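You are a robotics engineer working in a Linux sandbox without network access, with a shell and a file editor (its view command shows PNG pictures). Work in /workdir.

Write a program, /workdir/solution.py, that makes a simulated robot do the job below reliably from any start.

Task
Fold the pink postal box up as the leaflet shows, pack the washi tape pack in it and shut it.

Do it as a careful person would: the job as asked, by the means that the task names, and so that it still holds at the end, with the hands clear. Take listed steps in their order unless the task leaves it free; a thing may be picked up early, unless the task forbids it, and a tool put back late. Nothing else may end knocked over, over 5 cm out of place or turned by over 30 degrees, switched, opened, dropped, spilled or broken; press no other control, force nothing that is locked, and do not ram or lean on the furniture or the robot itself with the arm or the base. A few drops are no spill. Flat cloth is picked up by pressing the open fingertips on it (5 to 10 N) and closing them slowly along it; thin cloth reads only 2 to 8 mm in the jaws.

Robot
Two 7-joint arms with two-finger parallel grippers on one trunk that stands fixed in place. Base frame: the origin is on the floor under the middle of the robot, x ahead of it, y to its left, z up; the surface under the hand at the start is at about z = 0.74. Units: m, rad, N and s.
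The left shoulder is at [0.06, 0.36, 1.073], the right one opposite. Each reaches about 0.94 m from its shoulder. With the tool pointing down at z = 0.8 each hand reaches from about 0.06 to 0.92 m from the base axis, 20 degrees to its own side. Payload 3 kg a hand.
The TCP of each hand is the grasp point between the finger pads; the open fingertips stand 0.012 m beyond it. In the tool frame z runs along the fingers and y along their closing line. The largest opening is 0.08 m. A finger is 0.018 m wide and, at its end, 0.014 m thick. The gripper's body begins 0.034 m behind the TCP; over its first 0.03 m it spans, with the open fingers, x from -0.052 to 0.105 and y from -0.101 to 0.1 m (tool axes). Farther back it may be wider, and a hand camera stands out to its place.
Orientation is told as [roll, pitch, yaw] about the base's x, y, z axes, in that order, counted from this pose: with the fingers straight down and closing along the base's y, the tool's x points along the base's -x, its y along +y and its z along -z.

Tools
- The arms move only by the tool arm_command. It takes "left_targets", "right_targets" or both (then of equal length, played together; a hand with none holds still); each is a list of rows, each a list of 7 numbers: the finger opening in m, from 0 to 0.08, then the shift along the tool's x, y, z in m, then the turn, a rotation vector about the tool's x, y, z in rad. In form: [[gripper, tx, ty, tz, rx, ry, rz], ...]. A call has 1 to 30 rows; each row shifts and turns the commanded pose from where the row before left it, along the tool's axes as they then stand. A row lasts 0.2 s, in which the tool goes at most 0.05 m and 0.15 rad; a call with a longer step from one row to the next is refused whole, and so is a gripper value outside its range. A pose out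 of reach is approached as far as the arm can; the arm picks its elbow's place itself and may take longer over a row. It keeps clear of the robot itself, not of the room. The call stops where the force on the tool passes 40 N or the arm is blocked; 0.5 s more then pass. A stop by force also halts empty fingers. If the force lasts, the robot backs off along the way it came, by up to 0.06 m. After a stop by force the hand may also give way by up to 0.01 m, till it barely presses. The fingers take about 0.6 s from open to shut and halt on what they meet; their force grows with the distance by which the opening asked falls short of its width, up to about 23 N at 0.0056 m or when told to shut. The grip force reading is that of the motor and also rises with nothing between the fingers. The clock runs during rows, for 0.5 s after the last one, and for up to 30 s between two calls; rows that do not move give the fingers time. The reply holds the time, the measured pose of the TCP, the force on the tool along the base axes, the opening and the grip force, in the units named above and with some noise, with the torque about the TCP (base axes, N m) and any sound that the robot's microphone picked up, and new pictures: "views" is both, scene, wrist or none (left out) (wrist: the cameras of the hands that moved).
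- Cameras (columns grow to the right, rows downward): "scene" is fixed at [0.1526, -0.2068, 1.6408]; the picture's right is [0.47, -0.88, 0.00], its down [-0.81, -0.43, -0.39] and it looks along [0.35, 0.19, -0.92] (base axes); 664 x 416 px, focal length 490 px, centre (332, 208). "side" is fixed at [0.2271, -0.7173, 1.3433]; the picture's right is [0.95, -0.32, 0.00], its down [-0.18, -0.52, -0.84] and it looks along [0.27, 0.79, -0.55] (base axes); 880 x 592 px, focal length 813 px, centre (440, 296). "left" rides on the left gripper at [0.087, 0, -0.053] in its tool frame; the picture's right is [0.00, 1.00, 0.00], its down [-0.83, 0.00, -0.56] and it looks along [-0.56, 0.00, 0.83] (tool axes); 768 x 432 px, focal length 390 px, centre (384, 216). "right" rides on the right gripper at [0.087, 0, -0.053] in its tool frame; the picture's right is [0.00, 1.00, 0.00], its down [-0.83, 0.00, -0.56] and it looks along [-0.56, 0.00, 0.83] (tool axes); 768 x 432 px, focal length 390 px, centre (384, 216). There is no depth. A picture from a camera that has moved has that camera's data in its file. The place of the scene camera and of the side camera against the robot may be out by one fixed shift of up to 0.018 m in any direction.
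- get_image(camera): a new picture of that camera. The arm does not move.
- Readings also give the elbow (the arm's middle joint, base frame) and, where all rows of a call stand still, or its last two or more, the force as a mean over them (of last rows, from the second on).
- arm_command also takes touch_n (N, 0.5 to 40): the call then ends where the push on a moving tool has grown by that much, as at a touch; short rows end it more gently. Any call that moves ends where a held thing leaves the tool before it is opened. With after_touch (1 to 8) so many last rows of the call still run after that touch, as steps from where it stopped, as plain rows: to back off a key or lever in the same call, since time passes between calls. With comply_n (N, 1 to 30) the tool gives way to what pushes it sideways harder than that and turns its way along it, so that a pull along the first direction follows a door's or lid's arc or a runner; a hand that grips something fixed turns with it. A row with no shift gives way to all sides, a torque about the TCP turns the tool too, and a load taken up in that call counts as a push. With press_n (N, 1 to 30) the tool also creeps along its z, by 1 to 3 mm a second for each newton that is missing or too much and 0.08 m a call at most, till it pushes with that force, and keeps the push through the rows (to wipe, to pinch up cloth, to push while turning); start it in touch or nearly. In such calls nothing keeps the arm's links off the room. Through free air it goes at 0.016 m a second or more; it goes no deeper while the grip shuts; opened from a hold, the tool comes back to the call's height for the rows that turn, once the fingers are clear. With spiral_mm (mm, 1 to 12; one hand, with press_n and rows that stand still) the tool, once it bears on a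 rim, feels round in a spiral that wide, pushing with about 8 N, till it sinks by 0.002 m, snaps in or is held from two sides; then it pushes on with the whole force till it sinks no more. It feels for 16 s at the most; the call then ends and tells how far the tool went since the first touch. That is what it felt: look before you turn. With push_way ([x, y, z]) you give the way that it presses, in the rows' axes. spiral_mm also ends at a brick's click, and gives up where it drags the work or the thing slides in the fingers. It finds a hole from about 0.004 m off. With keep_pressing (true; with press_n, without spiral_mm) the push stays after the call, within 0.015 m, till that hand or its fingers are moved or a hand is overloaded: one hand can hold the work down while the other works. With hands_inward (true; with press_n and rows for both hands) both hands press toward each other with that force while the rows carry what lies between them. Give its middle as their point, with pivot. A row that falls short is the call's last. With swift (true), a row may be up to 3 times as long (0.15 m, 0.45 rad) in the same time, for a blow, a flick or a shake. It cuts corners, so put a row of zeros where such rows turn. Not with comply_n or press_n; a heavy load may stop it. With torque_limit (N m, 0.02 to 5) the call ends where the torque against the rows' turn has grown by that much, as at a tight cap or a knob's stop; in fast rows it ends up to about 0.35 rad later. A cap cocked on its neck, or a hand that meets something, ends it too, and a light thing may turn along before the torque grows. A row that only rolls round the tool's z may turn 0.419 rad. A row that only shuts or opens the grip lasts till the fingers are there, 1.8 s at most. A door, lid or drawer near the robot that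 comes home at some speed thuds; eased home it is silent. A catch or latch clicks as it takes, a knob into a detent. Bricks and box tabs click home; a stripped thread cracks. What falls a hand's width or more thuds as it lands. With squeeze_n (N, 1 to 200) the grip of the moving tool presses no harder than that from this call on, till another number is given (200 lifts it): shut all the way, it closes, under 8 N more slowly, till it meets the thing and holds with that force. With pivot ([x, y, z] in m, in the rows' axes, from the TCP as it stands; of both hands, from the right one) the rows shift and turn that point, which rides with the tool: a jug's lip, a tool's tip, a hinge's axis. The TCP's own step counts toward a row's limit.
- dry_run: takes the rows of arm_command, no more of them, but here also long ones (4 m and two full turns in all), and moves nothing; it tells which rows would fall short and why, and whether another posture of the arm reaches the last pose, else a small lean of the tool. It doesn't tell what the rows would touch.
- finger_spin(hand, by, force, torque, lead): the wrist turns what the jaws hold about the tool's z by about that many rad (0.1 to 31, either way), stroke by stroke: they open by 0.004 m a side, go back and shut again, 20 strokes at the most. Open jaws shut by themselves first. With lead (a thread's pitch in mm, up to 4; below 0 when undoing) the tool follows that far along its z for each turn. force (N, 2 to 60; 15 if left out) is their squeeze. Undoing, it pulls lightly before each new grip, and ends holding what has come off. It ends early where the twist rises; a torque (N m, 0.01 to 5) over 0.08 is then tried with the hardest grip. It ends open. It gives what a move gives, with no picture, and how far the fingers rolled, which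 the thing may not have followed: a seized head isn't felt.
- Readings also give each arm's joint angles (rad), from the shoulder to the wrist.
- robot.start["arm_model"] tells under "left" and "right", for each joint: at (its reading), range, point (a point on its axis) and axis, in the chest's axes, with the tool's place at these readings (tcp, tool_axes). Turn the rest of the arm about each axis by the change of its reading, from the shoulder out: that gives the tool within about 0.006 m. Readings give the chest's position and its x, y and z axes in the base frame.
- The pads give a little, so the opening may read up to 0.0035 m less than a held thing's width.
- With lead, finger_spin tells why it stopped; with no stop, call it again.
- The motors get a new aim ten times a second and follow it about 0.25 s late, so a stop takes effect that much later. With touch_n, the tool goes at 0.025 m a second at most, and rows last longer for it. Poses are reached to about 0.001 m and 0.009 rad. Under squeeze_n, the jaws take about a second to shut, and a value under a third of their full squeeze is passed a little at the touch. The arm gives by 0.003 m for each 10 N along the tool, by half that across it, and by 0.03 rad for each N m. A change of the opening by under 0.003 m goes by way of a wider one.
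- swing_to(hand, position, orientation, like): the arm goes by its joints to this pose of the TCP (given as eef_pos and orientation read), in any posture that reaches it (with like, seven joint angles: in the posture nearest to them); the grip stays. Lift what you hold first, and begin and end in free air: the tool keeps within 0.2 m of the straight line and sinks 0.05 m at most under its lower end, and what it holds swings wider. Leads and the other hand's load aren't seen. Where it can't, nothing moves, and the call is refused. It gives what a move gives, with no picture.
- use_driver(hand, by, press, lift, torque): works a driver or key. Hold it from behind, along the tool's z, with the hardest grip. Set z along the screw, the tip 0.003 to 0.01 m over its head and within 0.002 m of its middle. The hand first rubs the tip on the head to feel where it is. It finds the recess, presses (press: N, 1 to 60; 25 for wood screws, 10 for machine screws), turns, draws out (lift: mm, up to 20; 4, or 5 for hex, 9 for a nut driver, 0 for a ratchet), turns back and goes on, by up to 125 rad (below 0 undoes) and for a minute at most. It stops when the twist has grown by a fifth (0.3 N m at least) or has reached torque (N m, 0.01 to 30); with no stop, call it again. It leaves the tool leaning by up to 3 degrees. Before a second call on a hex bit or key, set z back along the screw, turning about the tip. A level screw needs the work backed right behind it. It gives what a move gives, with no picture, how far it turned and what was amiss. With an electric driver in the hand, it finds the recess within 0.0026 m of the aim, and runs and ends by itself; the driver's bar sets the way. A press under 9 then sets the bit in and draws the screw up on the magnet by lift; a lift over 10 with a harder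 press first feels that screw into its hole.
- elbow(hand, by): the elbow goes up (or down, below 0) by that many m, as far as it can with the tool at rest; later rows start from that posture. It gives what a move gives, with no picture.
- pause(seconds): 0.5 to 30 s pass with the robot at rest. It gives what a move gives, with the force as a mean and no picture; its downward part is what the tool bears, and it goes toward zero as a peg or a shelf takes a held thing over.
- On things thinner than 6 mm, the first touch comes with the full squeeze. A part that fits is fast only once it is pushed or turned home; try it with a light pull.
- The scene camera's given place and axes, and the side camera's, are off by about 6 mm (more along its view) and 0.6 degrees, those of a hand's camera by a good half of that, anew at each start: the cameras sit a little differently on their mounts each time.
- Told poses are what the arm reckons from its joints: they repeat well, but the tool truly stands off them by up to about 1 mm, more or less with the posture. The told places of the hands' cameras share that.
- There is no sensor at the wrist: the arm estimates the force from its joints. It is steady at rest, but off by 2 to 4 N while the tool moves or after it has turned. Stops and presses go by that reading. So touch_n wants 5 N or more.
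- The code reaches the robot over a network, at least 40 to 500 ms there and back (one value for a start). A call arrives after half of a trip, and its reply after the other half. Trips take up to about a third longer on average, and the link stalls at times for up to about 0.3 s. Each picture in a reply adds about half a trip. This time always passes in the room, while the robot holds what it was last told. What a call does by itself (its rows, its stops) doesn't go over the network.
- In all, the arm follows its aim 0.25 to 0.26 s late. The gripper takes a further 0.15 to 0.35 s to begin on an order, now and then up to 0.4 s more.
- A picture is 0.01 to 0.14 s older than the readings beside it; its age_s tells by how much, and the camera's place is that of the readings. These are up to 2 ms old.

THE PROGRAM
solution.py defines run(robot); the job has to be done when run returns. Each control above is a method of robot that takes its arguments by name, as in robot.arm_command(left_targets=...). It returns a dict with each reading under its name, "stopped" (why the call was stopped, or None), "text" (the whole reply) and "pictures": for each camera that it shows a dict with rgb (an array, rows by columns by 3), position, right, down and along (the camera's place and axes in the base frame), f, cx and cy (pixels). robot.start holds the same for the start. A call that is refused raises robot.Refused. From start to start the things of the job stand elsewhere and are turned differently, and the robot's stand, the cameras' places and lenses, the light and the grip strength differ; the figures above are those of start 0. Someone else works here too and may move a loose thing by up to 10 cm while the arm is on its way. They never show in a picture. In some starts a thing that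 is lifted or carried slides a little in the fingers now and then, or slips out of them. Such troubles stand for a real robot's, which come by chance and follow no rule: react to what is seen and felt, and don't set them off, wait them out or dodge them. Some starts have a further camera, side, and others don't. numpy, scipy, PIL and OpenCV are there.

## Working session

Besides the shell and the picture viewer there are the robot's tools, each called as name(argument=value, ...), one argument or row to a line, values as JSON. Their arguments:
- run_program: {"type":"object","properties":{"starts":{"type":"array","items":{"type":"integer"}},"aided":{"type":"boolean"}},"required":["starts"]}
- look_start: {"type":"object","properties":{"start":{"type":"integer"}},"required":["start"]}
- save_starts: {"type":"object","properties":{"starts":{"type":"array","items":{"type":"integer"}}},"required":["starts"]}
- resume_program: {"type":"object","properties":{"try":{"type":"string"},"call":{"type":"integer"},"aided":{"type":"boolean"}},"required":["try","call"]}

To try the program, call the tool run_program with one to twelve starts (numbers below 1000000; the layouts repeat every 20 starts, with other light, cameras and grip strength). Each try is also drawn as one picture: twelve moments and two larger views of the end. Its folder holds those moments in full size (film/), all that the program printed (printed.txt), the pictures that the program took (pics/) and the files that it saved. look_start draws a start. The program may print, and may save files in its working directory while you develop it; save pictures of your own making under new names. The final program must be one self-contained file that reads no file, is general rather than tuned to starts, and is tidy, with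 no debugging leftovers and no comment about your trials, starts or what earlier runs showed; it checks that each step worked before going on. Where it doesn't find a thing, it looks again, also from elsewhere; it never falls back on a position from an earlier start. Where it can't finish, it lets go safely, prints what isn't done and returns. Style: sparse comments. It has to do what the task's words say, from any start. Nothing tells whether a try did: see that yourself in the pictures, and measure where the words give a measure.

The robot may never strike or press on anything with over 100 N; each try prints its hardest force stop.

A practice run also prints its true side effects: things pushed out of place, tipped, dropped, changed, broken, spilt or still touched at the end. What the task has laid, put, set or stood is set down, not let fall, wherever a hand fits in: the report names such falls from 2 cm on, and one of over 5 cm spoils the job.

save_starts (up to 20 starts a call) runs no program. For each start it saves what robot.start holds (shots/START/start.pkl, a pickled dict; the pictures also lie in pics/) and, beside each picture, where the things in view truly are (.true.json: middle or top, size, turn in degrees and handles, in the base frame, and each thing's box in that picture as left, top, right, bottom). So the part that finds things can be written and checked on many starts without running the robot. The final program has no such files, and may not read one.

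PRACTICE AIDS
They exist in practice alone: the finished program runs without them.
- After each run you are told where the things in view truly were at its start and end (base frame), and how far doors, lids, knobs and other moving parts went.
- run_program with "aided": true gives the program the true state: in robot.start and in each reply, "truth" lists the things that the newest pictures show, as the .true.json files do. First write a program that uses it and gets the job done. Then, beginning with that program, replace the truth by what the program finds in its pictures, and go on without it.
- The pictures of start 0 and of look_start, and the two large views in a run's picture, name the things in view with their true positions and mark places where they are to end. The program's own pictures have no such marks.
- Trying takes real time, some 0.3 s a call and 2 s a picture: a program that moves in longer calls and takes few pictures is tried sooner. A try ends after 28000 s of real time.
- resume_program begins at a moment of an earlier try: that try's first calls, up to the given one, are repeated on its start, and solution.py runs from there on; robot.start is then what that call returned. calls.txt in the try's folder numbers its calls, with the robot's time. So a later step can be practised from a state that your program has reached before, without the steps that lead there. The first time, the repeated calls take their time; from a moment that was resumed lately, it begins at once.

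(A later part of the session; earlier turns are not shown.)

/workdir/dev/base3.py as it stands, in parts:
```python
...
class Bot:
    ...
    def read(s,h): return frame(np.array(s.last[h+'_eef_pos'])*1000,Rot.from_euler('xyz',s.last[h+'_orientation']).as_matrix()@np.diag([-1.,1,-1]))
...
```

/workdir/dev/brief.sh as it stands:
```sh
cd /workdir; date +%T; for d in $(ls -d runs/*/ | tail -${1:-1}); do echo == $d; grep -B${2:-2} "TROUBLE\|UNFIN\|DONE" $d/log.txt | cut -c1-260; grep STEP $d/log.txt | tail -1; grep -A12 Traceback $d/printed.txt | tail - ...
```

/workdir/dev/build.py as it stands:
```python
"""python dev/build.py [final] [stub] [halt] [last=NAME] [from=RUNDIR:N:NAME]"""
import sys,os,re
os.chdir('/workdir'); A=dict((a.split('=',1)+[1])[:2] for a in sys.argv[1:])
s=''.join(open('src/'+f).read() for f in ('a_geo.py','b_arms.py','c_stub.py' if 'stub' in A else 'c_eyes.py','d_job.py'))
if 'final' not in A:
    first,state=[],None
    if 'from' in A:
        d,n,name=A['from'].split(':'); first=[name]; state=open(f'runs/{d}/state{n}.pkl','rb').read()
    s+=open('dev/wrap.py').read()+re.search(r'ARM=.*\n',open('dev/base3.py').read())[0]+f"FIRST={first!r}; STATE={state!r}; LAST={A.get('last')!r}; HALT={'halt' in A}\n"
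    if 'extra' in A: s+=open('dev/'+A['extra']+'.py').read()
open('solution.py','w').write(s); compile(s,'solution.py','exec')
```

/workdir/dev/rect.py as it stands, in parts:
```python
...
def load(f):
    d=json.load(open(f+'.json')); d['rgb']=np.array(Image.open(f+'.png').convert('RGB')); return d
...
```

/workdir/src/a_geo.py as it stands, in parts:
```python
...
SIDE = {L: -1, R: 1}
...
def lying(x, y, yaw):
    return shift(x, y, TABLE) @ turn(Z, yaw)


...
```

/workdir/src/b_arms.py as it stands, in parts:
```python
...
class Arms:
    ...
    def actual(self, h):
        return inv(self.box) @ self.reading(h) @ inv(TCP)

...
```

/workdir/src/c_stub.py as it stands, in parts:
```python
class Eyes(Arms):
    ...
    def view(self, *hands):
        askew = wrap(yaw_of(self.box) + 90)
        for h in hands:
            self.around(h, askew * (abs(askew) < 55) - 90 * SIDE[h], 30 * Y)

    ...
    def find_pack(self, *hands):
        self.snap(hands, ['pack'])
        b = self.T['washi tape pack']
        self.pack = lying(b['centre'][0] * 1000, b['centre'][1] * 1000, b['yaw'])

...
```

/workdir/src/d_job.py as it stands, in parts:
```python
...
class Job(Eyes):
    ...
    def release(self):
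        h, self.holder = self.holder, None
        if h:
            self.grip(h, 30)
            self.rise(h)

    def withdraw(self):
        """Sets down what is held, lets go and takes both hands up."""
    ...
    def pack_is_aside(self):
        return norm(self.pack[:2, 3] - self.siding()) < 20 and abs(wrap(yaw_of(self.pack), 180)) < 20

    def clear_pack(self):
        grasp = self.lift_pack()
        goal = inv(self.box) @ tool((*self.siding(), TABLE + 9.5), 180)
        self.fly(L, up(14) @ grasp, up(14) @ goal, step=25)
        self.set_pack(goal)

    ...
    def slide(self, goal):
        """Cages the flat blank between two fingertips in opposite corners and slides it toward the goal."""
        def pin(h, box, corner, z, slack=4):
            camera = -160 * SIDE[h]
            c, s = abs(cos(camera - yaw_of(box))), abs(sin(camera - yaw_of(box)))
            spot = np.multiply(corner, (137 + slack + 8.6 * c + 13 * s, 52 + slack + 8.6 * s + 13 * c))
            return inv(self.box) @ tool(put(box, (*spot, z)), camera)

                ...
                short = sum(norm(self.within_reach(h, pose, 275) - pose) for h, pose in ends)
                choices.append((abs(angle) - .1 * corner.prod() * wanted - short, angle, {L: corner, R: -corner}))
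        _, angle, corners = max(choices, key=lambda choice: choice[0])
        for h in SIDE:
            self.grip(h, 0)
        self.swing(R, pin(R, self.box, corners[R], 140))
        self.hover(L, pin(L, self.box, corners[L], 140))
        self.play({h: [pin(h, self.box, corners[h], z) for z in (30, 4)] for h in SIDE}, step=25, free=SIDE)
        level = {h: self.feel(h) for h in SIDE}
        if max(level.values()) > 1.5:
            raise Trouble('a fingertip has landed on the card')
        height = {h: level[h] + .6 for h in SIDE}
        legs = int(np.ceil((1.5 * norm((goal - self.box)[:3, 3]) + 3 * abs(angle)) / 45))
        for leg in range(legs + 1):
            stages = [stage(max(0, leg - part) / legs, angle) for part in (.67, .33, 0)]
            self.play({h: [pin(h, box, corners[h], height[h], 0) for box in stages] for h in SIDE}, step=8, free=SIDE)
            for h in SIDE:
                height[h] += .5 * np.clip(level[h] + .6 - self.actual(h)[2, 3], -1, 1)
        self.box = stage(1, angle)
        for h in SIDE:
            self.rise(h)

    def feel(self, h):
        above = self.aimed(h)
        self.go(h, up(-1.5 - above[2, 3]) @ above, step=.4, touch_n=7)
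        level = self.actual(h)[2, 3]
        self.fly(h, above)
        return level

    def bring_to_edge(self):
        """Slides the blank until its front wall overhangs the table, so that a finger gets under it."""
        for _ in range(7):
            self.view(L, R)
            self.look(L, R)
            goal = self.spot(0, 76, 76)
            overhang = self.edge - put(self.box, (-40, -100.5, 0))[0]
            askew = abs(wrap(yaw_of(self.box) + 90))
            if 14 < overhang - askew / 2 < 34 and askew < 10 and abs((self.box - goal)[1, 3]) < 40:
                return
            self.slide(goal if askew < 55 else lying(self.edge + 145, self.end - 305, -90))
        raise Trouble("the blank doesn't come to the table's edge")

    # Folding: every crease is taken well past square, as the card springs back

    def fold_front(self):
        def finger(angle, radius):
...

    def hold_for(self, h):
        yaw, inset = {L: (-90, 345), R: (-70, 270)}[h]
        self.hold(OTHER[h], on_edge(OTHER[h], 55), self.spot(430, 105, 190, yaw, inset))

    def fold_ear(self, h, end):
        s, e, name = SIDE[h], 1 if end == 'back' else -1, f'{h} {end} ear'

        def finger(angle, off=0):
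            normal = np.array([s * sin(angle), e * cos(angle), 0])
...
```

```bash
cd /workdir && python - <<'E'
p='src/d_job.py'; s=open(p).read()
s=s.replace("def pin(h, box, corner, z, slack=4):","def pin(h, box, corner, z, slack=6):")
s=s.replace("height[h], 0) for box","height[h], 2) for box")
s=s.replace("height = {h: level[h] + .6 for h in SIDE}","height = dict(level)")
s=s.replace("level = {h: self.feel(h) for h in SIDE}\n        if max(level.values()) > 1.5:","level = {h: self.feel(h) + .8 for h in SIDE}\n        if max(level.values()) > 2.3:")
s=s.replace("height[h] += .5 * np.clip(level[h] + .6 - self.actual(h)[2, 3], -1, 1)","height[h] = level[h] + np.clip(.6 * (height[h] - self.actual(h)[2, 3]), -.6, .6)")
s=s.replace('''            self.slide(goal if askew < 55 else lying(self.edge + 145, self.end - 305, -90))
''','''            try:
                self.slide(goal if askew < 55 else lying(self.edge + 145, self.end - 305, -90))
            except Trouble as trouble:
                print(f'sliding the blank: {trouble}')
                self.withdraw()
''')
s=s.replace('''    def hold_for(self, h):
''','''    def hold_for(self, h):
        if h == L and self.holder != R:
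            self.release()
            self.view(L)
            self.find_pack(L)
            if not self.pack_is_aside():
                self.clear_pack()
''')
open(p,'w').write(s)
E
python dev/build.py stub
```

```text
(no output)
```

run_program(
  starts=[0,5,11],
  aided=true,
)

```text
start 0: the program ran to its end; ended at 766 s after 427 calls; force stops 0; side effects: none; picture: runs/065_start0/film.png
truly, at the start (base frame, m): pink postal box middle [0.399, -0.103, 0.741], turned -75.0 degrees; washi tape pack middle [0.577, 0.136, 0.75], turned 153.0 degrees; pink postal box inside top [0.403, -0.102, 0.742], turned -75.0 degrees; pink postal box left lid wing middle [0.525, 0.034, 0.741], turned to 0.0 degrees (shut 90.0, open 0.0); pink postal box left back ear middle [0.445, 0.024, 0.741], turned to 0.0 degrees (shut 90.0, open 0.0); letter peg middle [0.53, -0.45, 0.767], turned -90.0 degrees; pink postal box left inner wall middle [0.357, 0.059, 0.741], turned to 0.0 degrees (shut 90.0, open 0.0); letter peg middle [0.475, -0.45, 0.767], turned -90.0 degrees; pink postal box left wall top middle [0.364, 0.034, 0.741], turned to 0.0 degrees (shut 90.0, open 0.0); pink postal box left outer wall middle [0.37, 0.009, 0.741], turned to 0.0 degrees (shut 90.0, open 0.0); letter rack middle [0.475, -0.45, 0.75], turned -90.0 degrees; letter peg middle [0.42, -0.45, 0.767], turned -90.0 degrees; pink postal box lid middle [0.548, -0.064, 0.741], turned to -0.0 degrees (shut 90.0, open 0.0); pink postal box tuck flap middle [0.619, -0.046, 0.741], turned to -0.0 degrees (shut 90.0, open 0.0); pink postal box back wall middle [0.474, -0.083, 0.741], turned to -0.0 degrees (shut 90.0, open 0.0); pink postal box right inner wall middle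 [0.441, -0.264, 0.741], turned to 0.0 degrees (shut 90.0, open 0.0)
truly, at the end (base frame, m): pink postal box middle [0.301, -0.044, 0.741], turned -81.0 degrees; washi tape pack middle [0.312, -0.041, 0.752], turned 98.0 degrees; pink postal box inside top [0.305, -0.043, 0.742], turned -81.0 degrees; pink postal box left lid wing middle [0.293, 0.037, 0.806], turned to 94.4 degrees (shut 90.0, open 0.0); pink postal box right lid wing middle [0.317, -0.123, 0.806], turned to 96.0 degrees (shut 90.0, open 0.0); pink postal box left wall top middle [0.287, 0.044, 0.789], turned to 86.0 degrees (shut 90.0, open 0.0); pink postal box right wall top middle [0.314, -0.131, 0.789], turned to 86.5 degrees (shut 90.0, open 0.0); pink postal box left back ear middle [0.32, 0.049, 0.766], turned to 89.4 degrees (shut 90.0, open 0.0); pink postal box right back ear middle [0.346, -0.126, 0.766], turned to 89.4 degrees (shut 90.0, open 0.0); pink postal box left outer wall middle [0.287, 0.046, 0.765], turned to 89.4 degrees (shut 90.0, open 0.0); pink postal box right outer wall middle [0.314, -0.134, 0.765], turned to 89.4 degrees (shut 90.0, open 0.0); pink postal box left inner wall middle [0.288, 0.041, 0.766], turned to 93.1 degrees (shut 90.0, open 0.0); pink postal box right inner wall middle [0.313, -0.129, 0.766], turned to 92.7 degrees (shut 90.0, open 0.0); pink postal box tuck flap middle [0.26, -0.05, 0.864], turned to -8.9 degrees (shut 90.0, open 0.0); pink postal box right front ear middle [0.281, -0.136, 0.766], turned to 89.4 degrees (shut 90.0, open 0.0); pink postal box lid middle [0.317, -0.041, 0.819], turned to 60.7 degrees (shut 90.0, open 0.0)
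truly, parts that move: pink postal box left lid wing turns from 90 (shut) to 0 (open) degrees: 0 at the start, -0.2 to 161.7 on the way, 94.4 at the end; pink postal box left back ear turns from 90 (shut) to 0 (open) degrees: 0 at the start, -27.6 to 149.3 on the way, 89.4 at the end; pink postal box left inner wall turns from 90 (shut) to 0 (open) degrees: 0 at the start, 0 to 114.8 on the way, 93.1 at the end; pink postal box left wall top turns from 90 (shut) to 0 (open) degrees: 0 at the start, 0 to 88.1 on the way, 86 at the end; pink postal box left outer wall turns from 90 (shut) to 0 (open) degrees: 0 at the start, -1.5 to 90.5 on the way, 89.4 at the end; pink postal box lid turns from 90 (shut) to 0 (open) degrees: -0 at the start, -109.9 to 101.2 on the way, 60.7 at the end; pink postal box tuck flap turns from 90 (shut) to 0 (open) degrees: -0 at the start, -43.3 to 161.9 on the way, -8.9 at the end; pink postal box back wall turns from 90 (shut) to 0 (open) degrees: -0 at the start, -0 to 152.5 on the way, 83.7 at the end
shutting the lid: not done yet
shutting the lid: not done yet
shutting the lid: not done yet
shutting the lid: not done yet
shutting the lid: not done yet

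start 5: the program ran to its end; ended at 803 s after 457 calls; force stops 2, the hardest at 40 N; side effects: none; picture: runs/065_start5/film.png
truly, at the start (base frame, m): pink postal box middle [0.348, -0.098, 0.741], turned -78.0 degrees; washi tape pack middle [0.541, 0.052, 0.751], turned -25.0 degrees; pink postal box inside top [0.352, -0.097, 0.742], turned -78.0 degrees; leaflet middle [0.734, -0.155, 0.873], turned -88.0 degrees; pink postal box right lid wing middle [0.522, -0.162, 0.741], turned to 0.0 degrees (shut 90.0, open 0.0); pink postal box right back ear middle [0.446, -0.19, 0.741], turned to -0.0 degrees (shut 90.0, open 0.0); pink postal box right inner wall middle [0.384, -0.261, 0.741], turned to -0.0 degrees (shut 90.0, open 0.0); pink postal box right wall top middle [0.378, -0.236, 0.741], turned to -0.0 degrees (shut 90.0, open 0.0); pink postal box right outer wall middle [0.373, -0.21, 0.741], turned to -0.0 degrees (shut 90.0, open 0.0); letter peg middle [0.48, -0.55, 0.767], turned -90.0 degrees; pink postal box tuck flap middle [0.57, -0.049, 0.741], turned to -0.0 degrees (shut 90.0, open 0.0); pink postal box lid middle [0.498, -0.065, 0.741], turned to -0.0 degrees (shut 90.0, open 0.0); pink postal box left lid wing middle [0.479, 0.033, 0.741], turned to -0.0 degrees (shut 90.0, open 0.0); letter peg middle [0.425, -0.55, 0.767], turned -90.0 degrees; pink postal box back wall middle [0.424, -0.081, 0.741], turned to 0.0 degrees (shut 90.0, open 0.0); letter rack middle [0.425, -0.55, 0.75], turned -90.0 degrees
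truly, at the end (base frame, m): pink postal box middle [0.229, -0.085, 0.741], turned -84.0 degrees; washi tape pack middle [0.239, -0.083, 0.752], turned -85.0 degrees; pink postal box inside top [0.233, -0.085, 0.742], turned -84.0 degrees; pink postal box left lid wing middle [0.221, -0.005, 0.811], turned to 95.0 degrees (shut 90.0, open 0.0); pink postal box left wall top middle [0.221, 0.003, 0.789], turned to 86.7 degrees (shut 90.0, open 0.0); pink postal box right lid wing middle [0.237, -0.166, 0.811], turned to 95.5 degrees (shut 90.0, open 0.0); pink postal box left back ear middle [0.25, 0.006, 0.763], turned to 89.5 degrees (shut 90.0, open 0.0); pink postal box right wall top middle [0.238, -0.174, 0.789], turned to 88.3 degrees (shut 90.0, open 0.0); pink postal box left outer wall middle [0.22, 0.005, 0.765], turned to 89.4 degrees (shut 90.0, open 0.0); pink postal box left inner wall middle [0.221, 0.0, 0.766], turned to 92.4 degrees (shut 90.0, open 0.0); pink postal box tuck flap middle [0.186, -0.09, 0.87], turned to -0.9 degrees (shut 90.0, open 0.0); pink postal box left front ear middle [0.19, 0.0, 0.764], turned to 89.5 degrees (shut 90.0, open 0.0); pink postal box lid middle [0.241, -0.084, 0.823], turned to 48.6 degrees (shut 90.0, open 0.0); pink postal box right outer wall middle [0.238, -0.176, 0.765], turned to 89.4 degrees (shut 90.0, open 0.0); pink postal box right inner wall middle [0.238, -0.171, 0.766], turned to 90.9 degrees (shut 90.0, open 0.0); pink postal box right front ear middle [0.207, -0.176, 0.764], turned to 89.5 degrees (shut 90.0, open 0.0)
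truly, parts that move: pink postal box right lid wing turns from 90 (shut) to 0 (open) degrees: 0 at the start, -0.8 to 164 on the way, 95.5 at the end; pink postal box right back ear turns from 90 (shut) to 0 (open) degrees: -0 at the start, -34.1 to 149.8 on the way, 89.5 at the end; pink postal box right inner wall turns from 90 (shut) to 0 (open) degrees: -0 at the start, -0 to 107.1 on the way, 90.9 at the end; pink postal box right wall top turns from 90 (shut) to 0 (open) degrees: -0 at the start, -0 to 94.8 on the way, 88.3 at the end; pink postal box right outer wall turns from 90 (shut) to 0 (open) degrees: -0 at the start, -0 to 90.5 on the way, 89.4 at the end; pink postal box tuck flap turns from 90 (shut) to 0 (open) degrees: -0 at the start, -15.6 to 65.9 on the way, -0.9 at the end; pink postal box lid turns from 90 (shut) to 0 (open) degrees: -0 at the start, -111.2 to 95.4 on the way, 48.6 at the end; pink postal box left lid wing turns from 90 (shut) to 0 (open) degrees: -0 at the start, -0.1 to 163.7 on the way, 95 at the end
folding the front wall: stopped in row 6 (right hand): the force on the tool passed its limit at 40 N (the readings are from after the stop); the commanded pose is now the measured one
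shutting the lid: not done yet
shutting the lid: not done yet
shutting the lid: not done yet
shutting the lid: not done yet
shutting the lid: not done yet

start 11: the program ran to its end; ended at 537 s after 282 calls; force stops 1, the hardest at 48 N; side effects: post box front is still touched; picture: runs/065_start11/film.png
truly, at the start (base frame, m): pink postal box middle [0.471, -0.323, 0.741], turned -41.0 degrees; washi tape pack middle [0.499, -0.021, 0.75], turned 53.0 degrees; pink postal box inside top [0.474, -0.32, 0.742], turned -41.0 degrees; pink postal box left lid wing middle [0.497, -0.139, 0.741], turned to 0.0 degrees (shut 90.0, open 0.0); letter peg middle [0.47, -0.6, 0.767], turned -90.0 degrees; pink postal box right front ear middle [0.506, -0.453, 0.741], turned to -0.0 degrees (shut 90.0, open 0.0); pink postal box left back ear middle [0.436, -0.193, 0.741], turned to 0.0 degrees (shut 90.0, open 0.0); letter peg middle [0.525, -0.6, 0.767], turned -90.0 degrees; pink postal box front wall middle [0.421, -0.381, 0.741], turned to 0.0 degrees (shut 90.0, open 0.0); pink postal box tuck flap middle [0.62, -0.151, 0.741], turned to -0.0 degrees (shut 90.0, open 0.0); pink postal box lid middle [0.572, -0.206, 0.741], turned to -0.0 degrees (shut 90.0, open 0.0); letter rack middle [0.525, -0.6, 0.75], turned -90.0 degrees; pink postal box right outer wall middle [0.558, -0.398, 0.741], turned to -0.0 degrees (shut 90.0, open 0.0); letter peg middle [0.58, -0.6, 0.767], turned -90.0 degrees; pink postal box right wall top middle [0.578, -0.415, 0.741], turned to 0.0 degrees (shut 90.0, open 0.0); pink postal box right inner wall middle [0.597, -0.432, 0.741], turned to 0.0 degrees (shut 90.0, open 0.0)
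truly, at the end (base frame, m): pink postal box middle [0.431, -0.27, 0.741], turned -90.0 degrees; washi tape pack middle [0.666, 0.027, 0.75], turned -180.0 degrees; pink postal box inside top [0.435, -0.27, 0.742], turned -90.0 degrees; pink postal box front wall middle [0.377, -0.27, 0.765], turned to 89.3 degrees (shut 90.0, open 0.0); pink postal box right inner wall middle [0.431, -0.356, 0.766], turned to 88.8 degrees (shut 90.0, open 0.0); pink postal box right wall top middle [0.431, -0.358, 0.789], turned to 90.3 degrees (shut 90.0, open 0.0); pink postal box right outer wall middle [0.431, -0.361, 0.765], turned to 89.4 degrees (shut 90.0, open 0.0); pink postal box left lid wing middle [0.537, -0.181, 0.82], turned to 68.6 degrees (shut 90.0, open 0.0); pink postal box tuck flap middle [0.609, -0.27, 0.824], turned to -0.0 degrees (shut 90.0, open 0.0); pink postal box right back ear middle [0.464, -0.358, 0.766], turned to 89.4 degrees (shut 90.0, open 0.0); pink postal box lid middle [0.539, -0.269, 0.804], turned to -67.8 degrees (shut 90.0, open 0.0); pink postal box back wall middle [0.486, -0.27, 0.765], turned to 84.4 degrees (shut 90.0, open 0.0); pink postal box left inner wall middle [0.43, -0.184, 0.766], turned to 93.1 degrees (shut 90.0, open 0.0); pink postal box left back ear middle [0.463, -0.181, 0.766], turned to 89.4 degrees (shut 90.0, open 0.0); pink postal box left wall top middle [0.431, -0.181, 0.789], turned to 86.1 degrees (shut 90.0, open 0.0); pink postal box right lid wing middle [0.537, -0.35, 0.821], turned to 96.4 degrees (shut 90.0, open 0.0)
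truly, parts that move: pink postal box left lid wing turns from 90 (shut) to 0 (open) degrees: 0 at the start, 0 to 131.2 on the way, 68.6 at the end; pink postal box right front ear turns from 90 (shut) to 0 (open) degrees: -0 at the start, -13.1 to 152.3 on the way, 89.5 at the end; pink postal box left back ear turns from 90 (shut) to 0 (open) degrees: 0 at the start, -29.9 to 148.7 on the way, 89.4 at the end; pink postal box front wall turns from 90 (shut) to 0 (open) degrees: 0 at the start, -3.5 to 144 on the way, 89.3 at the end; pink postal box tuck flap turns from 90 (shut) to 0 (open) degrees: -0 at the start, -0 to -0 on the way, -0 at the end; pink postal box lid turns from 90 (shut) to 0 (open) degrees: -0 at the start, -110.7 to 5.5 on the way, -67.8 at the end; pink postal box right outer wall turns from 90 (shut) to 0 (open) degrees: -0 at the start, -0 to 90.5 on the way, 89.4 at the end; pink postal box right wall top turns from 90 (shut) to 0 (open) degrees: 0 at the start, 0 to 94.7 on the way, 90.3 at the end
sliding the blank: stopped in row 3 (left hand): the force on the tool passed its limit at 48 N (the readings are from after the stop); the commanded pose is now the measured one
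folding the front wall: a pose is out of reach
folding the left lid wing: a pose is out of reach
folding the left lid wing: a pose is out of reach
folding the left lid wing: a pose is out of reach
folding the left lid wing: a pose is out of reach
folding the left lid wing: a pose is out of reach
```

```bash
cd /workdir && sh dev/brief.sh 3; grep -h "fold_side+32" runs/065*/log.txt | cut -c1-170
```

```text
03:12:43
== runs/065_start0/
  422:761 view+3 swing_to |[-4 -31 1] 5/0
  423:764 shut_lid+41 pause l[-200 30 215] e[0.0 0.1 0.1] F[0 0 -1] g0.0 r[200 30 215] e[0.0 -0.1 0.0] F[3 1 -1] g30.4 |[-4 -31 1] 5/0
UNFINISHED shutting the lid
STEP shutting the lid 311 {'box': [402.0, -40.0, -85.0], 'edge': 275, 'end': 225, 'holder': None, 'locked': {'right', 'left'}}
== runs/065_start11/
  59:107 withdraw+17 r[20 -11 200] e[0.0 1.2 0.2] F[-1 -1 0] g0.0 |[-137 43 1] -42/0
  60:109 view+3 l[-218 44 211] e[-18.3 14.1 -3.8] F[1 -1 0] g20.1 |[-137 43 1] -42/0 !!left hand out of reach, approached as far as the arm can: row 3 (row 3: the arm would meet the other arm; shor
TROUBLE a pose is out of reach
--
  269:522 fold_wing+11 l[-64 121 73] e[0.3 0.1 1.4] F[-2 -1 -1] g17.7 |[0 0 1] -1/0 lw=110 lid=-86
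  270:524 fold_wing+12 l[-56 122 54] e[-12.2 3.2 14.8] F[-3 0 1] g17.7 |[0 -1 1] 0/0 lw=131 lid=-99 !!left hand out of reach, approached as far as the arm can: row 3 (row 3: the arm is stretched; short by 0.007 m
TROUBLE a pose is out of reach
--
  278:533 withdraw+14 l[-61 133 102] e[0.0 0.0 0.1] F[-2 0 0] g66.0 |[-1 -1 1] 1/0 lw=77
  279:534 withdraw+16 l[-63 135 113] e[-1.2 -13.2 -36.4] F[0 1 -1] g66.0 |[-1 -1 1] 1/0 lw=69 !!left hand out of reach, approached as far as the arm can: row 2 (row 2: the arm is stretched; short by 0.013 m
UNFINISHED folding the left lid wing, packing the washi tape, folding t
STEP folding the left lid wing 248 {'box': [431.0, -196.0, -70.0], 'edge': 325, 'end': 75, 'holder': 'left', 'locked': {'right', 'left'}}
== runs/065_start5/
  68:106 fold_front+18 l[-40.0 -113.8 -13.1] e[0.0 0.8 -0.8] F[-6 -6 3] g30.0 |[0 0 1] 0/0
  69:107 fold_front+20 l[-40.0 -105.2 -9.6] e[0.0 -5.9 -15.3] F[-5 -5 2] g30.0 |[0 2 1] 0/0 !!stopped in row 6 (right hand): the force on the tool passed its limit at 40 N (the readings are from after the
TROUBLE stopped in row 6 (right hand): the force on the tool passed its limit at 40 N (the readings are from after the stop); the commanded pose is now the me
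--
  451:798 view+3 swing_to |[-3 -28 1] 1/0
  452:801 shut_lid+41 pause l[-200 30 215] e[0.2 0.2 0.0] F[-3 -4 1] g0.0 r[189 82 215] e[0.1 0.2 0.0] F[1 2 -2] g30.3 |[-3 -28 1] 1/0
UNFINISHED shutting the lid
STEP shutting the lid 340 {'box': [375.0, -74.0, -85.0], 'edge': 225, 'end': 125, 'holder': None, 'locked': {'left', 'right'}}
  180:331 fold_side+32 l[-87.6 -14.2 3.4] e[1.2 0.8 9.4] F[-6 -6 23] g8.3 |[0 0 1] 0/0 lI=92 lT=88 back=84 !!heard: click, click
  211:388 fold_side+32 r[88 -14 5] e[-0.6 0.9 10.7] F[0 -8 30] g7.6 |[1 0 1] 0/0
  213:396 fold_side+32 r[88.1 -14.2 3.9] e[-0.7 0.8 9.9] F[2 -6 24] g6.1 |[0 -1 1] 0/0 rI=92 rT=88 !!heard: click, click
  195:388 fold_side+32 l[-87.1 -14.5 3.6] e[1.7 0.5 9.6] F[-4 -5 22] g8.1 |[0 0 1] 0/0 back=84 lO=90 lT=88 lI=92 !!heard: click, click
  227:446 fold_side+32 r[88.7 -13.8 3.3] e[-0.1 1.2 9.3] F[0 -7 26] g6.9 |[0 1 1] 0/0 rT=92 rI=89 !!heard: click, click
  209:374 fold_side+32 l[-87.3 -14.9 3.6] e[1.5 0.1 9.6] F[-5 -2 23] g7.9 |[0 0 2] 0/0 back=84 lI=92 lbe=90 lO=90 lT=89 !!heard: click, click
  241:429 fold_side+32 r[88.3 -13.9 3.4] e[-0.5 1.1 9.4] F[1 -4 29] g7.0 |[0 0 1] 0/0 rI=89 rT=91 !!heard: click, click
```

```bash
cd /workdir && for s in 0 5; do grep -A52 "STEP folding the tuck" runs/065_start$s/log.txt | grep "raise_lid\|shut_lid" | grep -v swing_to|cut -c1-150; done
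```

```text
  294:522 raise_lid+11 l[-45 188 149] e[-0.1 0.1 -0.7] F[1 0 -2] g64.3 |[1 0 1] 0/0
  295:525 raise_lid+12 l[-45 184 78] e[-0.4 0.2 -0.2] F[0 0 -1] g28.3 |[1 0 1] 0/0
  296:528 raise_lid+13 l[-45 156 116] e[0.3 -1.6 0.0] F[0 2 -1] g5.6 |[0 1 1] 0/0 lid=-60 tuck=68 !!stopped in row 8 (left hand): the held thing left 
  297:529 raise_lid+13 l[-45 157 116] e[-0.1 -0.6 0.3] F[0 0 0] g5.6 |[0 1 1] 0/0
  298:532 raise_lid+14 l[-44 151 118] e[0.7 -1.7 -0.5] F[1 0 -1] g17.5 |[0 1 1] 0/0 tuck=64
  299:533 raise_lid+16 l[-45 152 119] e[0.0 -0.4 0.3] F[-1 4 0] g1.5 |[0 1 1] 0/0 tuck=68
  300:536 raise_lid+17 l[-47 5 165] e[-1.8 2.9 1.8] F[-2 10 8] g3.2 |[-2 -6 2] 4/1 lid=15 tuck=51
  301:545 raise_lid+18 pause l[-47 5 164] e[-1.9 2.6 1.4] F[-2 10 7] g3.2 r[88 -31 28] e[0.2 -0.5 0.3] F[0 -8 0] g7.0 |[-2 -7 1] 4/0 rw=94
  302:546 raise_lid+19 l[-45 44 169] e[-0.2 -1.1 -0.1] F[0 -2 6] g1.5 |[0 0 1] 0/0 lid=2 tuck=57
  303:547 raise_lid+20 l[-45 44 168] e[0.4 -1.3 -1.1] F[0 -2 2] g30.4 |[0 1 1] 0/0 lid=-2
  304:548 raise_lid+21 l[-145 13 214] e[0.4 -0.9 0.0] F[1 0 1] g30.4 |[0 2 1] 0/0
  313:563 shut_lid+20 l[-200 28 215] e[0.5 0.2 0.0] F[2 2 -1] g44.5 |[0 0 1] 0/0
  317:567 shut_lid+25 l[1 71 167] e[1.2 -0.9 0.9] F[1 1 -2] g36.4 |[0 0 1] 0/0
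  318:569 shut_lid+26 l[0 39 137] e[0.3 -0.4 1.0] F[2 1 0] g33.1 |[0 0 1] 0/0 lid=10 tuck=103
  319:572 shut_lid+27 l[0 46 128] e[0.2 -0.2 0.7] F[0 -1 0] g10.0 |[0 -14 1] 0/0 lid=2 tuck=162
  320:576 shut_lid+28 pause l[0 46 128] e[0.1 -0.3 0.8] F[1 0 0] g12.4 r[361 -3 220] e[0.0 0.1 -0.2] F[0 0 1] g30.4 |[-1 -14 1] 0/0 tuck=157
  321:578 shut_lid+29 l[0 39 141] e[0.5 0.1 0.3] F[0 1 -2] g34.9 |[0 -15 1] 0/0 lid=-0 tuck=104
  322:580 shut_lid+31 l[0 -12 108] e[0.1 -0.5 0.2] F[2 2 0] g27.4 |[1 -22 1] 0/0 lid=38 tuck=136
  323:583 shut_lid+32 l[1 -34 65] e[0.5 0.0 1.8] F[0 -3 4] g27.9 |[1 -19 1] 0/0 lid=76 tuck=146
  324:584 shut_lid+34 l[1 -51 62] e[0.9 -0.4 0.6] F[0 -1 0] g55.5 |[2 -25 1] -2/0 lid=81 tuck=93
  325:586 shut_lid+35 l[0 -52 46] e[0.3 -0.3 0.7] F[0 -1 1] g55.4 |[2 -26 1] -2/0 lid=97 tuck=91
  326:587 shut_lid+36 l[0 -24 49] e[0.5 -0.3 1.5] F[1 -1 4] g0.0 |[2 -27 1] -2/0
  327:590 shut_lid+37 l[0 -24 48] e[0.4 0.4 0.3] F[-2 0 12] g0.0 |[2 -27 1] -2/0 lT=86
  328:592 shut_lid+38 l[0 -24 172] e[-0.6 0.2 -5.5] F[0 -1 0] g0.0 |[2 -28 1] -1/0 lid=55
  331:599 shut_lid+41 pause l[-200 30 215] e[0.5 0.1 0.0] F[-1 -1 0] g0.0 r[200 30 215] e[0.2 0.1 0.0] F[4 0 0] g30.4 |[2 -28 1] -1/0
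  336:603 shut_lid+20 l[-203 55 215] e[0.4 0.1 0.0] F[0 0 -1] g44.2 |[0 0 1] 0/0
  340:608 shut_lid+25 l[0 -29 114] e[-0.1 -0.5 -0.6] F[-1 0 1] g46.4 |[0 0 1] 0/0
  341:611 shut_lid+26 l[0 39 136] e[0.4 -0.3 -0.4] F[1 0 0] g33.3 |[0 0 1] 0/0
  342:613 shut_lid+27 l[1 46 128] e[0.6 -0.1 0.0] F[2 -1 -1] g11.2 |[0 0 1] 0/0
  343:617 shut_lid+28 pause l[1 46 128] e[0.6 -0.2 0.1] F[1 0 -2] g11.2 r[359 31 220] e[-0.4 0.3 -0.2] F[1 0 0] g30.4 |[0 0 1] 0/0
  344:619 shut_lid+29 l[1 38 141] e[0.6 -0.1 -0.2] F[0 0 -2] g34.5 |[0 0 1] 0/0
  345:622 shut_lid+31 l[0 -12 108] e[0.4 0.1 -0.4] F[1 0 -1] g27.4 |[-2 3 1] 0/0
  346:624 shut_lid+32 l[1 -33 73] e[1.3 0.3 10.0] F[-4 -2 28] g32.5 |[-2 2 1] 0/0 lid=75 tuck=83 front=84
  347:626 shut_lid+34 l[1 -50 61] e[0.8 0.0 0.4] F[2 1 1] g55.5 |[-1 -5 1] 1/0 lid=86 tuck=59
  323:556 raise_lid+11 l[-45 187 149] e[0.0 -0.1 -0.8] F[-6 -4 3] g64.0 |[0 0 1] 0/0
  324:559 raise_lid+12 l[-45 184 79] e[0.5 0.4 0.2] F[-5 -4 4] g28.1 |[0 0 1] 0/0
  325:562 raise_lid+13 l[-45 157 117] e[-0.2 0.1 0.7] F[-2 -2 1] g5.8 |[-1 -2 1] 0/0 tuck=62 lid=-62 !!stopped in row 8 (left hand): the held thing le
  326:563 raise_lid+13 l[-45 157 116] e[0.2 -0.3 -0.2] F[-3 -3 0] g5.0 |[-1 -1 1] 0/0 tuck=66
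  327:566 raise_lid+14 l[-45 153 118] e[0.3 -0.2 -0.5] F[-3 -4 0] g18.1 |[-1 0 1] 0/0 tuck=34 lid=-59 back=92
  328:567 raise_lid+16 l[-44 151 118] e[0.5 -1.8 -1.0] F[-3 -7 1] g1.6 |[-1 2 2] 0/0 tuck=62 back=86
  329:570 raise_lid+17 l[-48 9 167] e[-2.6 7.1 3.9] F[-2 14 8] g1.9 |[-3 -7 3] 4/3 rT=89 tuck=44 lid=14
  330:579 raise_lid+18 pause l[-48 8 166] e[-2.5 5.6 3.0] F[-2 11 6] g1.9 r[88 -33 28] e[0.1 -2.3 0.3] F[0 -11 2] g6.9 |[-3 -8 3] 5/2 rw=94
  331:580 raise_lid+19 l[-45 44 169] e[0.1 -1.2 0.1] F[1 -3 0] g1.6 |[-2 -2 4] 2/1 rw=96 tuck=54 lid=2
  332:581 raise_lid+20 l[-46 45 169] e[-0.8 -0.8 0.0] F[0 -1 -1] g29.7 |[-1 0 2] 0/1 rI=91 tuck=37
  333:583 raise_lid+21 l[-145 13 213] e[0.3 -0.7 -0.2] F[1 0 -1] g29.7 |[0 0 2] 0/1 lid=-3
  342:597 shut_lid+20 l[-199 30 215] e[-0.1 0.1 0.0] F[-4 -5 0] g43.7 |[0 0 1] 0/0
  346:602 shut_lid+25 l[0 80 171] e[0.0 -1.0 0.1] F[-6 -5 3] g25.6 |[0 0 1] 0/0
  347:604 shut_lid+26 l[0 38 137] e[-0.2 -0.6 0.5] F[-5 -3 4] g33.4 |[1 1 1] 0/0 tuck=39 lid=27
  348:606 shut_lid+27 l[-1 47 128] e[-0.5 0.2 0.1] F[-4 -3 1] g11.2 |[1 0 1] 0/0 tuck=36
  349:610 shut_lid+28 pause l[-1 47 128] e[-0.5 0.2 0.1] F[-4 -3 2] g11.2 r[330 26 220] e[0.3 0.7 -0.4] F[1 3 -3] g30.3 |[1 0 1] 0/0
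  350:612 shut_lid+29 l[0 39 141] e[-0.3 0.4 0.4] F[-6 -5 0] g37.4 |[0 -36 1] 0/0 lid=11
  351:615 shut_lid+31 l[0 -12 108] e[-0.2 0.5 0.2] F[-4 -2 3] g27.1 |[-1 -37 1] 0/0 lid=50
  352:617 shut_lid+32 l[-1 -33 65] e[-0.6 0.7 1.7] F[-3 -1 5] g26.8 |[-1 -39 1] 0/0 tuck=23 lid=93
  353:618 shut_lid+34 l[0 -49 61] e[0.0 0.7 0.4] F[-2 -2 2] g55.0 |[-1 -72 1] 0/0 tuck=26 lid=89
  354:620 shut_lid+35 l[0 -51 51] e[-0.3 1.0 4.9] F[-7 -3 16] g55.0 |[-1 -73 1] 0/0 tuck=-16 lid=95
  355:621 shut_lid+36 l[1 -25 51] e[0.6 -1.1 3.9] F[-5 -8 12] g0.0 |[0 -67 5] 1/5 lid=89 back=91
  356:624 shut_lid+37 l[1 -25 51] e[0.8 -0.7 3.7] F[-6 -8 14] g0.0 |[0 -66 5] 1/4
  357:626 shut_lid+38 l[-1 -24 175] e[-1.4 0.8 -5.5] F[-4 -3 2] g0.0 |[-1 -63 1] 2/0 tuck=-2 lid=49
  360:633 shut_lid+41 pause l[-200 30 215] e[-0.2 -0.2 0.0] F[-4 -4 4] g0.0 r[200 31 215] e[0.3 0.0 0.2] F[0 0 -2] g30.3 |[-1 -63 1] 2/0
  365:637 shut_lid+20 l[-196 100 215] e[-0.1 -0.2 0.0] F[-4 -4 3] g43.5 |[0 0 1] 0/0
  368:640 shut_lid+24 l[-1 -33 253] e[-0.8 -0.8 -0.6] F[-3 -3 -1] g43.5 |[0 0 1] 0/0
  369:641 shut_lid+25 l[-1 -33 143] e[-0.7 -0.6 -0.1] F[-2 -3 0] g5.0 |[0 0 1] 0/0
  370:643 shut_lid+26 l[-1 39 137] e[-0.5 -0.2 0.1] F[-6 -4 2] g32.5 |[0 0 1] 0/0 tuck=0
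  371:645 shut_lid+27 l[0 47 127] e[0.3 0.1 -0.2] F[-5 -4 1] g11.5 |[0 0 1] 0/0
  372:649 shut_lid+28 pause l[0 46 127] e[0.2 0.0 -0.2] F[-5 -3 1] g11.5 r[333 78 220] e[-0.9 0.5 0.2] F[0 1 -4] g30.3 |[0 0 1] 0/0
  373:651 shut_lid+29 l[0 39 140] e[0.2 0.5 -0.2] F[-6 -4 1] g34.5 |[0 0 1] 0/0
  374:654 shut_lid+31 l[-1 -12 108] e[-0.5 0.3 -0.3] F[-5 -3 2] g27.4 |[0 -1 1] 0/0 lid=56
  375:656 shut_lid+32 l[0 -33 63] e[-0.1 0.7 0.1] F[-2 0 0] g27.4 |[0 -3 1] 0/0 lid=88
  376:657 shut_lid+34 l[0 -51 61] e[0.1 -0.6 -0.4] F[-4 -3 1] g55.4 |[1 -15 1] -1/0 tuck=5 lid=85
```

```bash
cd /workdir && cat runs/050*/log.txt | grep -v " pic " | cut -c1-150; tail -n 3 runs/04[5-9]*/log.txt | cut -c1-150; ls pics; ls runs/065_start0/pics | tail -60 | head -24 | grep -v json | tr '\n' ' '
```

```text
swing right 405 [ 0.6 -0.5 -0.8  2.7 -0.5  0.8 -0.5] [-0.  0.  0.  0.  0. -0. -0.] 
swing left 409 [-0.1  0.6  1.   1.7 -0.   1.4 -0.6] [-0.  0.  0. -0. -0.  0.  0.] 
[5:411] at l[ 0 59 163] e[0.1 -0.3 -0.1] F[1 -2 -2] g41.5 |box[0 -0 1] 0/0 F=90 B=91 lfe=90 lbe=90 lO=90 lT=92 lI=88 rO=89 rT=88 lid=-4 lw=97 rw=98 tk
[6:413] folded l[ 0 39 137] e[0.2 0.1 0.7] F[2 -2 0] g32.8 |box[0 -0 1] 0/0 lid=1 tk=110
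[7:415] pinched l[ 0 50 128] e[0.1 0.3 1.2] F[0 -3 2] g4.6 |box[0 4 1] 0/0 lid=3 tk=172
[10:421] eased l[ 0 39 141] e[0.5 -0 0.1] F[2 -4 -2] g34.7 |box[0 -8 1] -1/0 lid=-6 tk=107
[11:424] half l[-0 -11 109] e[-0.2 0.9 0.4] F[0 -2 -1] g27.0 |box[ 0 -15 1] 0/0 lid=32 tk=137
[12:425] near l[ 0 -28 86] e[0.1 -0.5 1.2] F[-2 -1 1] g27.7 |box[ 1 -14 1] 0/0 lid=53 tk=140
[14:427] in l[ 0 -33 64] e[0.1 0.4 1 ] F[-1 -2 3] g28.1 |box[ 1 -12 1] 0/0 lid=71 tk=146
[16:428] loose l[-0 -50 61] e[-0.5 -0 0.2] F[0 -2 -1] g55.3 |box[ 0 -16 1] 1/0 lid=76 tk=100
[17:430] home l[ 0 -51 46] e[0.3 0.3 0.4] F[-0 -4 2] g55.3 |box[ 1 -16 1] 1/0 lid=92
[18:431] over l[ 1 -25 49] e[0.5 -0.6 1.4] F[1 -5 5] g0.0 |box[ 1 -18 1] 0/0
[19:434] press l[ 1 -24 48] e[0 0 0] F[-1 -5 16] g0.0 |box[ 1 -18 1] 0/0
[22:436] off l[-0 -24 82] e[-1 0.3 -5.9] F[1 -3 -2] g0.0 |box[ 1 -18 1] 0/0
[23:447] pause |box[ 1 -18 1] 0/0
[24:447] end |box[ 1 -18 1] 0/0
==> runs/045_start16/log.txt <==
[17:423] off l[ 0 -52 51] e[0.4 0.6 -1 ] F[1 -3 -1] g51.0 |box[2 15 1] -1/0 tk=50
[18:434] pause |box[2 15 1] -1/0
[19:434] end |box[2 15 1] -1/0

==> runs/046_start16/log.txt <==
[12:425] half l[-1 -5 96] e[-0.6 0.7 1.1] F[0 -0 3] g47.9 |box[-0 -98 1] 0/0 tk=123
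[13:426] near l[ 0 -17 76] e[0.4 0.1 1.2] F[-1 -0 2] g47.8 |box[ 0 -120 1] 0/0 lid=-50 tk=136
[15:427] STOP in l[ 0 -18 74] e[0 0 0] F[0 -1 2] g47.9 |box[ 0 -121 3] 0/2 lid=-52 !!stopped in row 3 (left hand): the force on the tool passed its li

==> runs/047_start16/log.txt <==
[21:434] off l[ 0 -41 84] e[0.1 0.1 -0.5] F[0 -1 -2] g79.7 |box[-1 -26 1] -3/0 lid=38 tk=100
[22:444] pause |box[-1 -26 1] -3/0
[23:444] end |box[-1 -26 1] -3/0

==> runs/048_start16/log.txt <==
[25:444] off l[-0 -41 85] e[-0.4 0.3 -0.1] F[1 -2 -2] g79.6 |box[ 0 -27 1] 4/0 lid=37
[26:454] pause |box[ 0 -27 1] 4/0
[27:454] end |box[ 0 -27 1] 4/0

==> runs/049_start16/log.txt <==
[20:434] off l[-1 -44 86] e[-0.9 -0.1 0.3] F[1 -1 -1] g54.7 |box[ 0 -25 1] 0/0 lid=49 tk=102
[21:444] pause |box[ 0 -25 1] 0/0
[22:444] end |box[ 0 -25 1] 0/0
all0.png
all1.png
m.png
m1.png
m2.png
m3.png
r1.png
r2.png
r3.png
s.png
322_scene.png 323_left.png 341_scene.png 342_left.png 343_right.png 346_scene.png 347_left.png 365_scene.png 366_left.png 367_right.png 370_scene.png 371_left.png 
```

```bash
cd /workdir && for r in 045 047 048 049; do echo $r; grep -v " pic " runs/${r}*/log.txt | tail -n 8 | head -6| cut -c1-130; done; python - <<'E'
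import cv2,numpy as np,glob
a=cv2.imread(sorted(glob.glob('runs/050*/pics/*_side.png'))[-1])[230:480,180:520]
b=cv2.imread('runs/060_start16/pics/003_scene.png')[0:140,265:480]
import json
for f in glob.glob('shots/*/pics/*left.true.json'):
    for t in json.load(open(f)) if isinstance(json.load(open(f)),list) else json.load(open(f)).get('things',[]):
        if t['name']=='leaflet': print(f,t.get('box'))
cv2.imwrite('pics/m.png',np.hstack([cv2.resize(a,(680,500)),cv2.resize(b,(768,500),interpolation=cv2.INTER_CUBIC)]))
E
```

```text
045
[7:414] gripped l[-0 29 134] e[-0.3 0.6 -0.7] F[-0 -0 0] g27.4 |box[-0 7 1] 0/0 lid=13 tk=111
[9:416] near l[ 0 -28 86] e[0.4 -0 -0.4] F[-1 -2 1] g26.9 |box[1 16 1] 0/0 lid=63 tk=75
[11:417] in l[ 0 -34 64] e[0.2 0.4 -0.2] F[1 -2 0] g26.9 |box[1 18 1] 0/0 lid=76 tk=70
[13:419] loose l[ 0 -51 62] e[0.1 -0.1 -0.3] F[1 -1 -0] g51.2 |box[1 15 1] -1/0 lid=80 tk=68
[14:420] home l[ 0 -53 48] e[0.3 0.4 4.7] F[-4 -4 14] g51.0 |box[2 15 1] -1/0 lid=88 tk=31
[17:423] off l[ 0 -52 51] e[0.4 0.6 -1 ] F[1 -3 -1] g51.0 |box[2 15 1] -1/0 tk=50
047
[12:424] half l[-0 -6 95] e[-0.1 0.2 0.1] F[1 -1 0] g47.4 |box[ 1 -17 1] 0/0 lid=25 tk=131
[13:426] near l[-0 -18 74] e[-0 -0.2 -0.2] F[0 -2 2] g47.8 |box[ 2 -17 1] 0/0 lid=48 tk=135
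[15:427] in l[ 0 -21 61] e[0.3 -0.1 0.5] F[-1 -0 3] g47.8 |box[ 2 -17 1] 0/0 lid=63 tk=140
[17:429] loose l[ 1 -38 60] e[0.6 0.6 0.1] F[0 -1 2] g79.7 |box[ 0 -25 1] -3/0 tk=102
[18:430] home l[ 1 -39 57] e[0.7 2.2 12.3] F[-7 -3 32] g80.1 |box[ 0 -26 1] -3/0 lid=66
[21:434] off l[ 0 -41 84] e[0.1 0.1 -0.5] F[0 -1 -2] g79.7 |box[-1 -26 1] -3/0 lid=38 tk=100
048
[15:431] pass l[-0 2 133] e[-0 0.3 0.7] F[0 -2 -1] g69.9 |box[1 -9 1] 0/0 lid=10 tk=101
[17:436] again l[ 0 -17 75] e[0.3 0.7 0.3] F[0 -1 2] g47.9 |box[0 -7 1] 0/0 lid=56 tk=125
[19:438] in l[ 1 -21 61] e[0.9 0.1 0.7] F[0 -3 2] g47.9 |box[1 -9 1] 0/0 lid=66 tk=131
[21:439] loose l[-0 -38 61] e[-0.1 0.6 1.3] F[1 -2 2] g79.7 |box[ 0 -17 1] 0/0 tk=102
[22:441] home l[ 1 -38 60] e[0.9 2.8 15 ] F[-8 -5 34] g79.7 |box[ 0 -17 1] -1/0
[25:444] off l[-0 -41 85] e[-0.4 0.3 -0.1] F[1 -2 -2] g79.6 |box[ 0 -27 1] 4/0 lid=37
049
[11:425] half l[-0 -2 107] e[-0.1 -0.4 0.3] F[-1 -1 -1] g47.3 |box[-0 -22 1] 0/0 lid=11 tk=118
[12:426] near l[ 1 -17 90] e[0.7 0.2 3.1] F[-1 -2 6] g47.8 |box[ 1 -21 6] 0/6 lid=39
[14:428] in l[ 0 -25 68] e[0.2 -0.4 1.1] F[2 -2 2] g47.6 |box[ 1 -14 1] 0/0 lid=55 tk=124
[16:430] loose l[ 0 -43 61] e[0.3 -0.2 1 ] F[-1 -4 2] g55.1 |box[ 1 -23 1] 0/0 lid=73 tk=111
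[17:431] home l[ 1 -43 52] e[0.7 1.1 5.5] F[-1 -4 12] g57.5 |box[ 1 -21 2] 0/2 lid=86 tk=106
[20:434] off l[-1 -44 86] e[-0.9 -0.1 0.3] F[1 -1 -1] g54.7 |box[ 0 -25 1] 0/0 lid=49 tk=102
shots/3/pics/000_left.true.json [0, 187, 163, 432]
shots/8/pics/000_left.true.json [0, 164, 324, 432]
shots/5/pics/000_left.true.json [0, 59, 341, 432]
shots/9/pics/000_left.true.json [0, 154, 264, 432]
shots/2/pics/000_left.true.json [0, 116, 326, 432]
shots/13/pics/000_left.true.json [0, 235, 332, 432]
shots/6/pics/000_left.true.json [0, 44, 272, 432]
shots/7/pics/000_left.true.json [0, 132, 201, 432]
shots/12/pics/000_left.true.json [16, 250, 412, 432]
shots/16/pics/000_left.true.json [0, 98, 344, 432]
```

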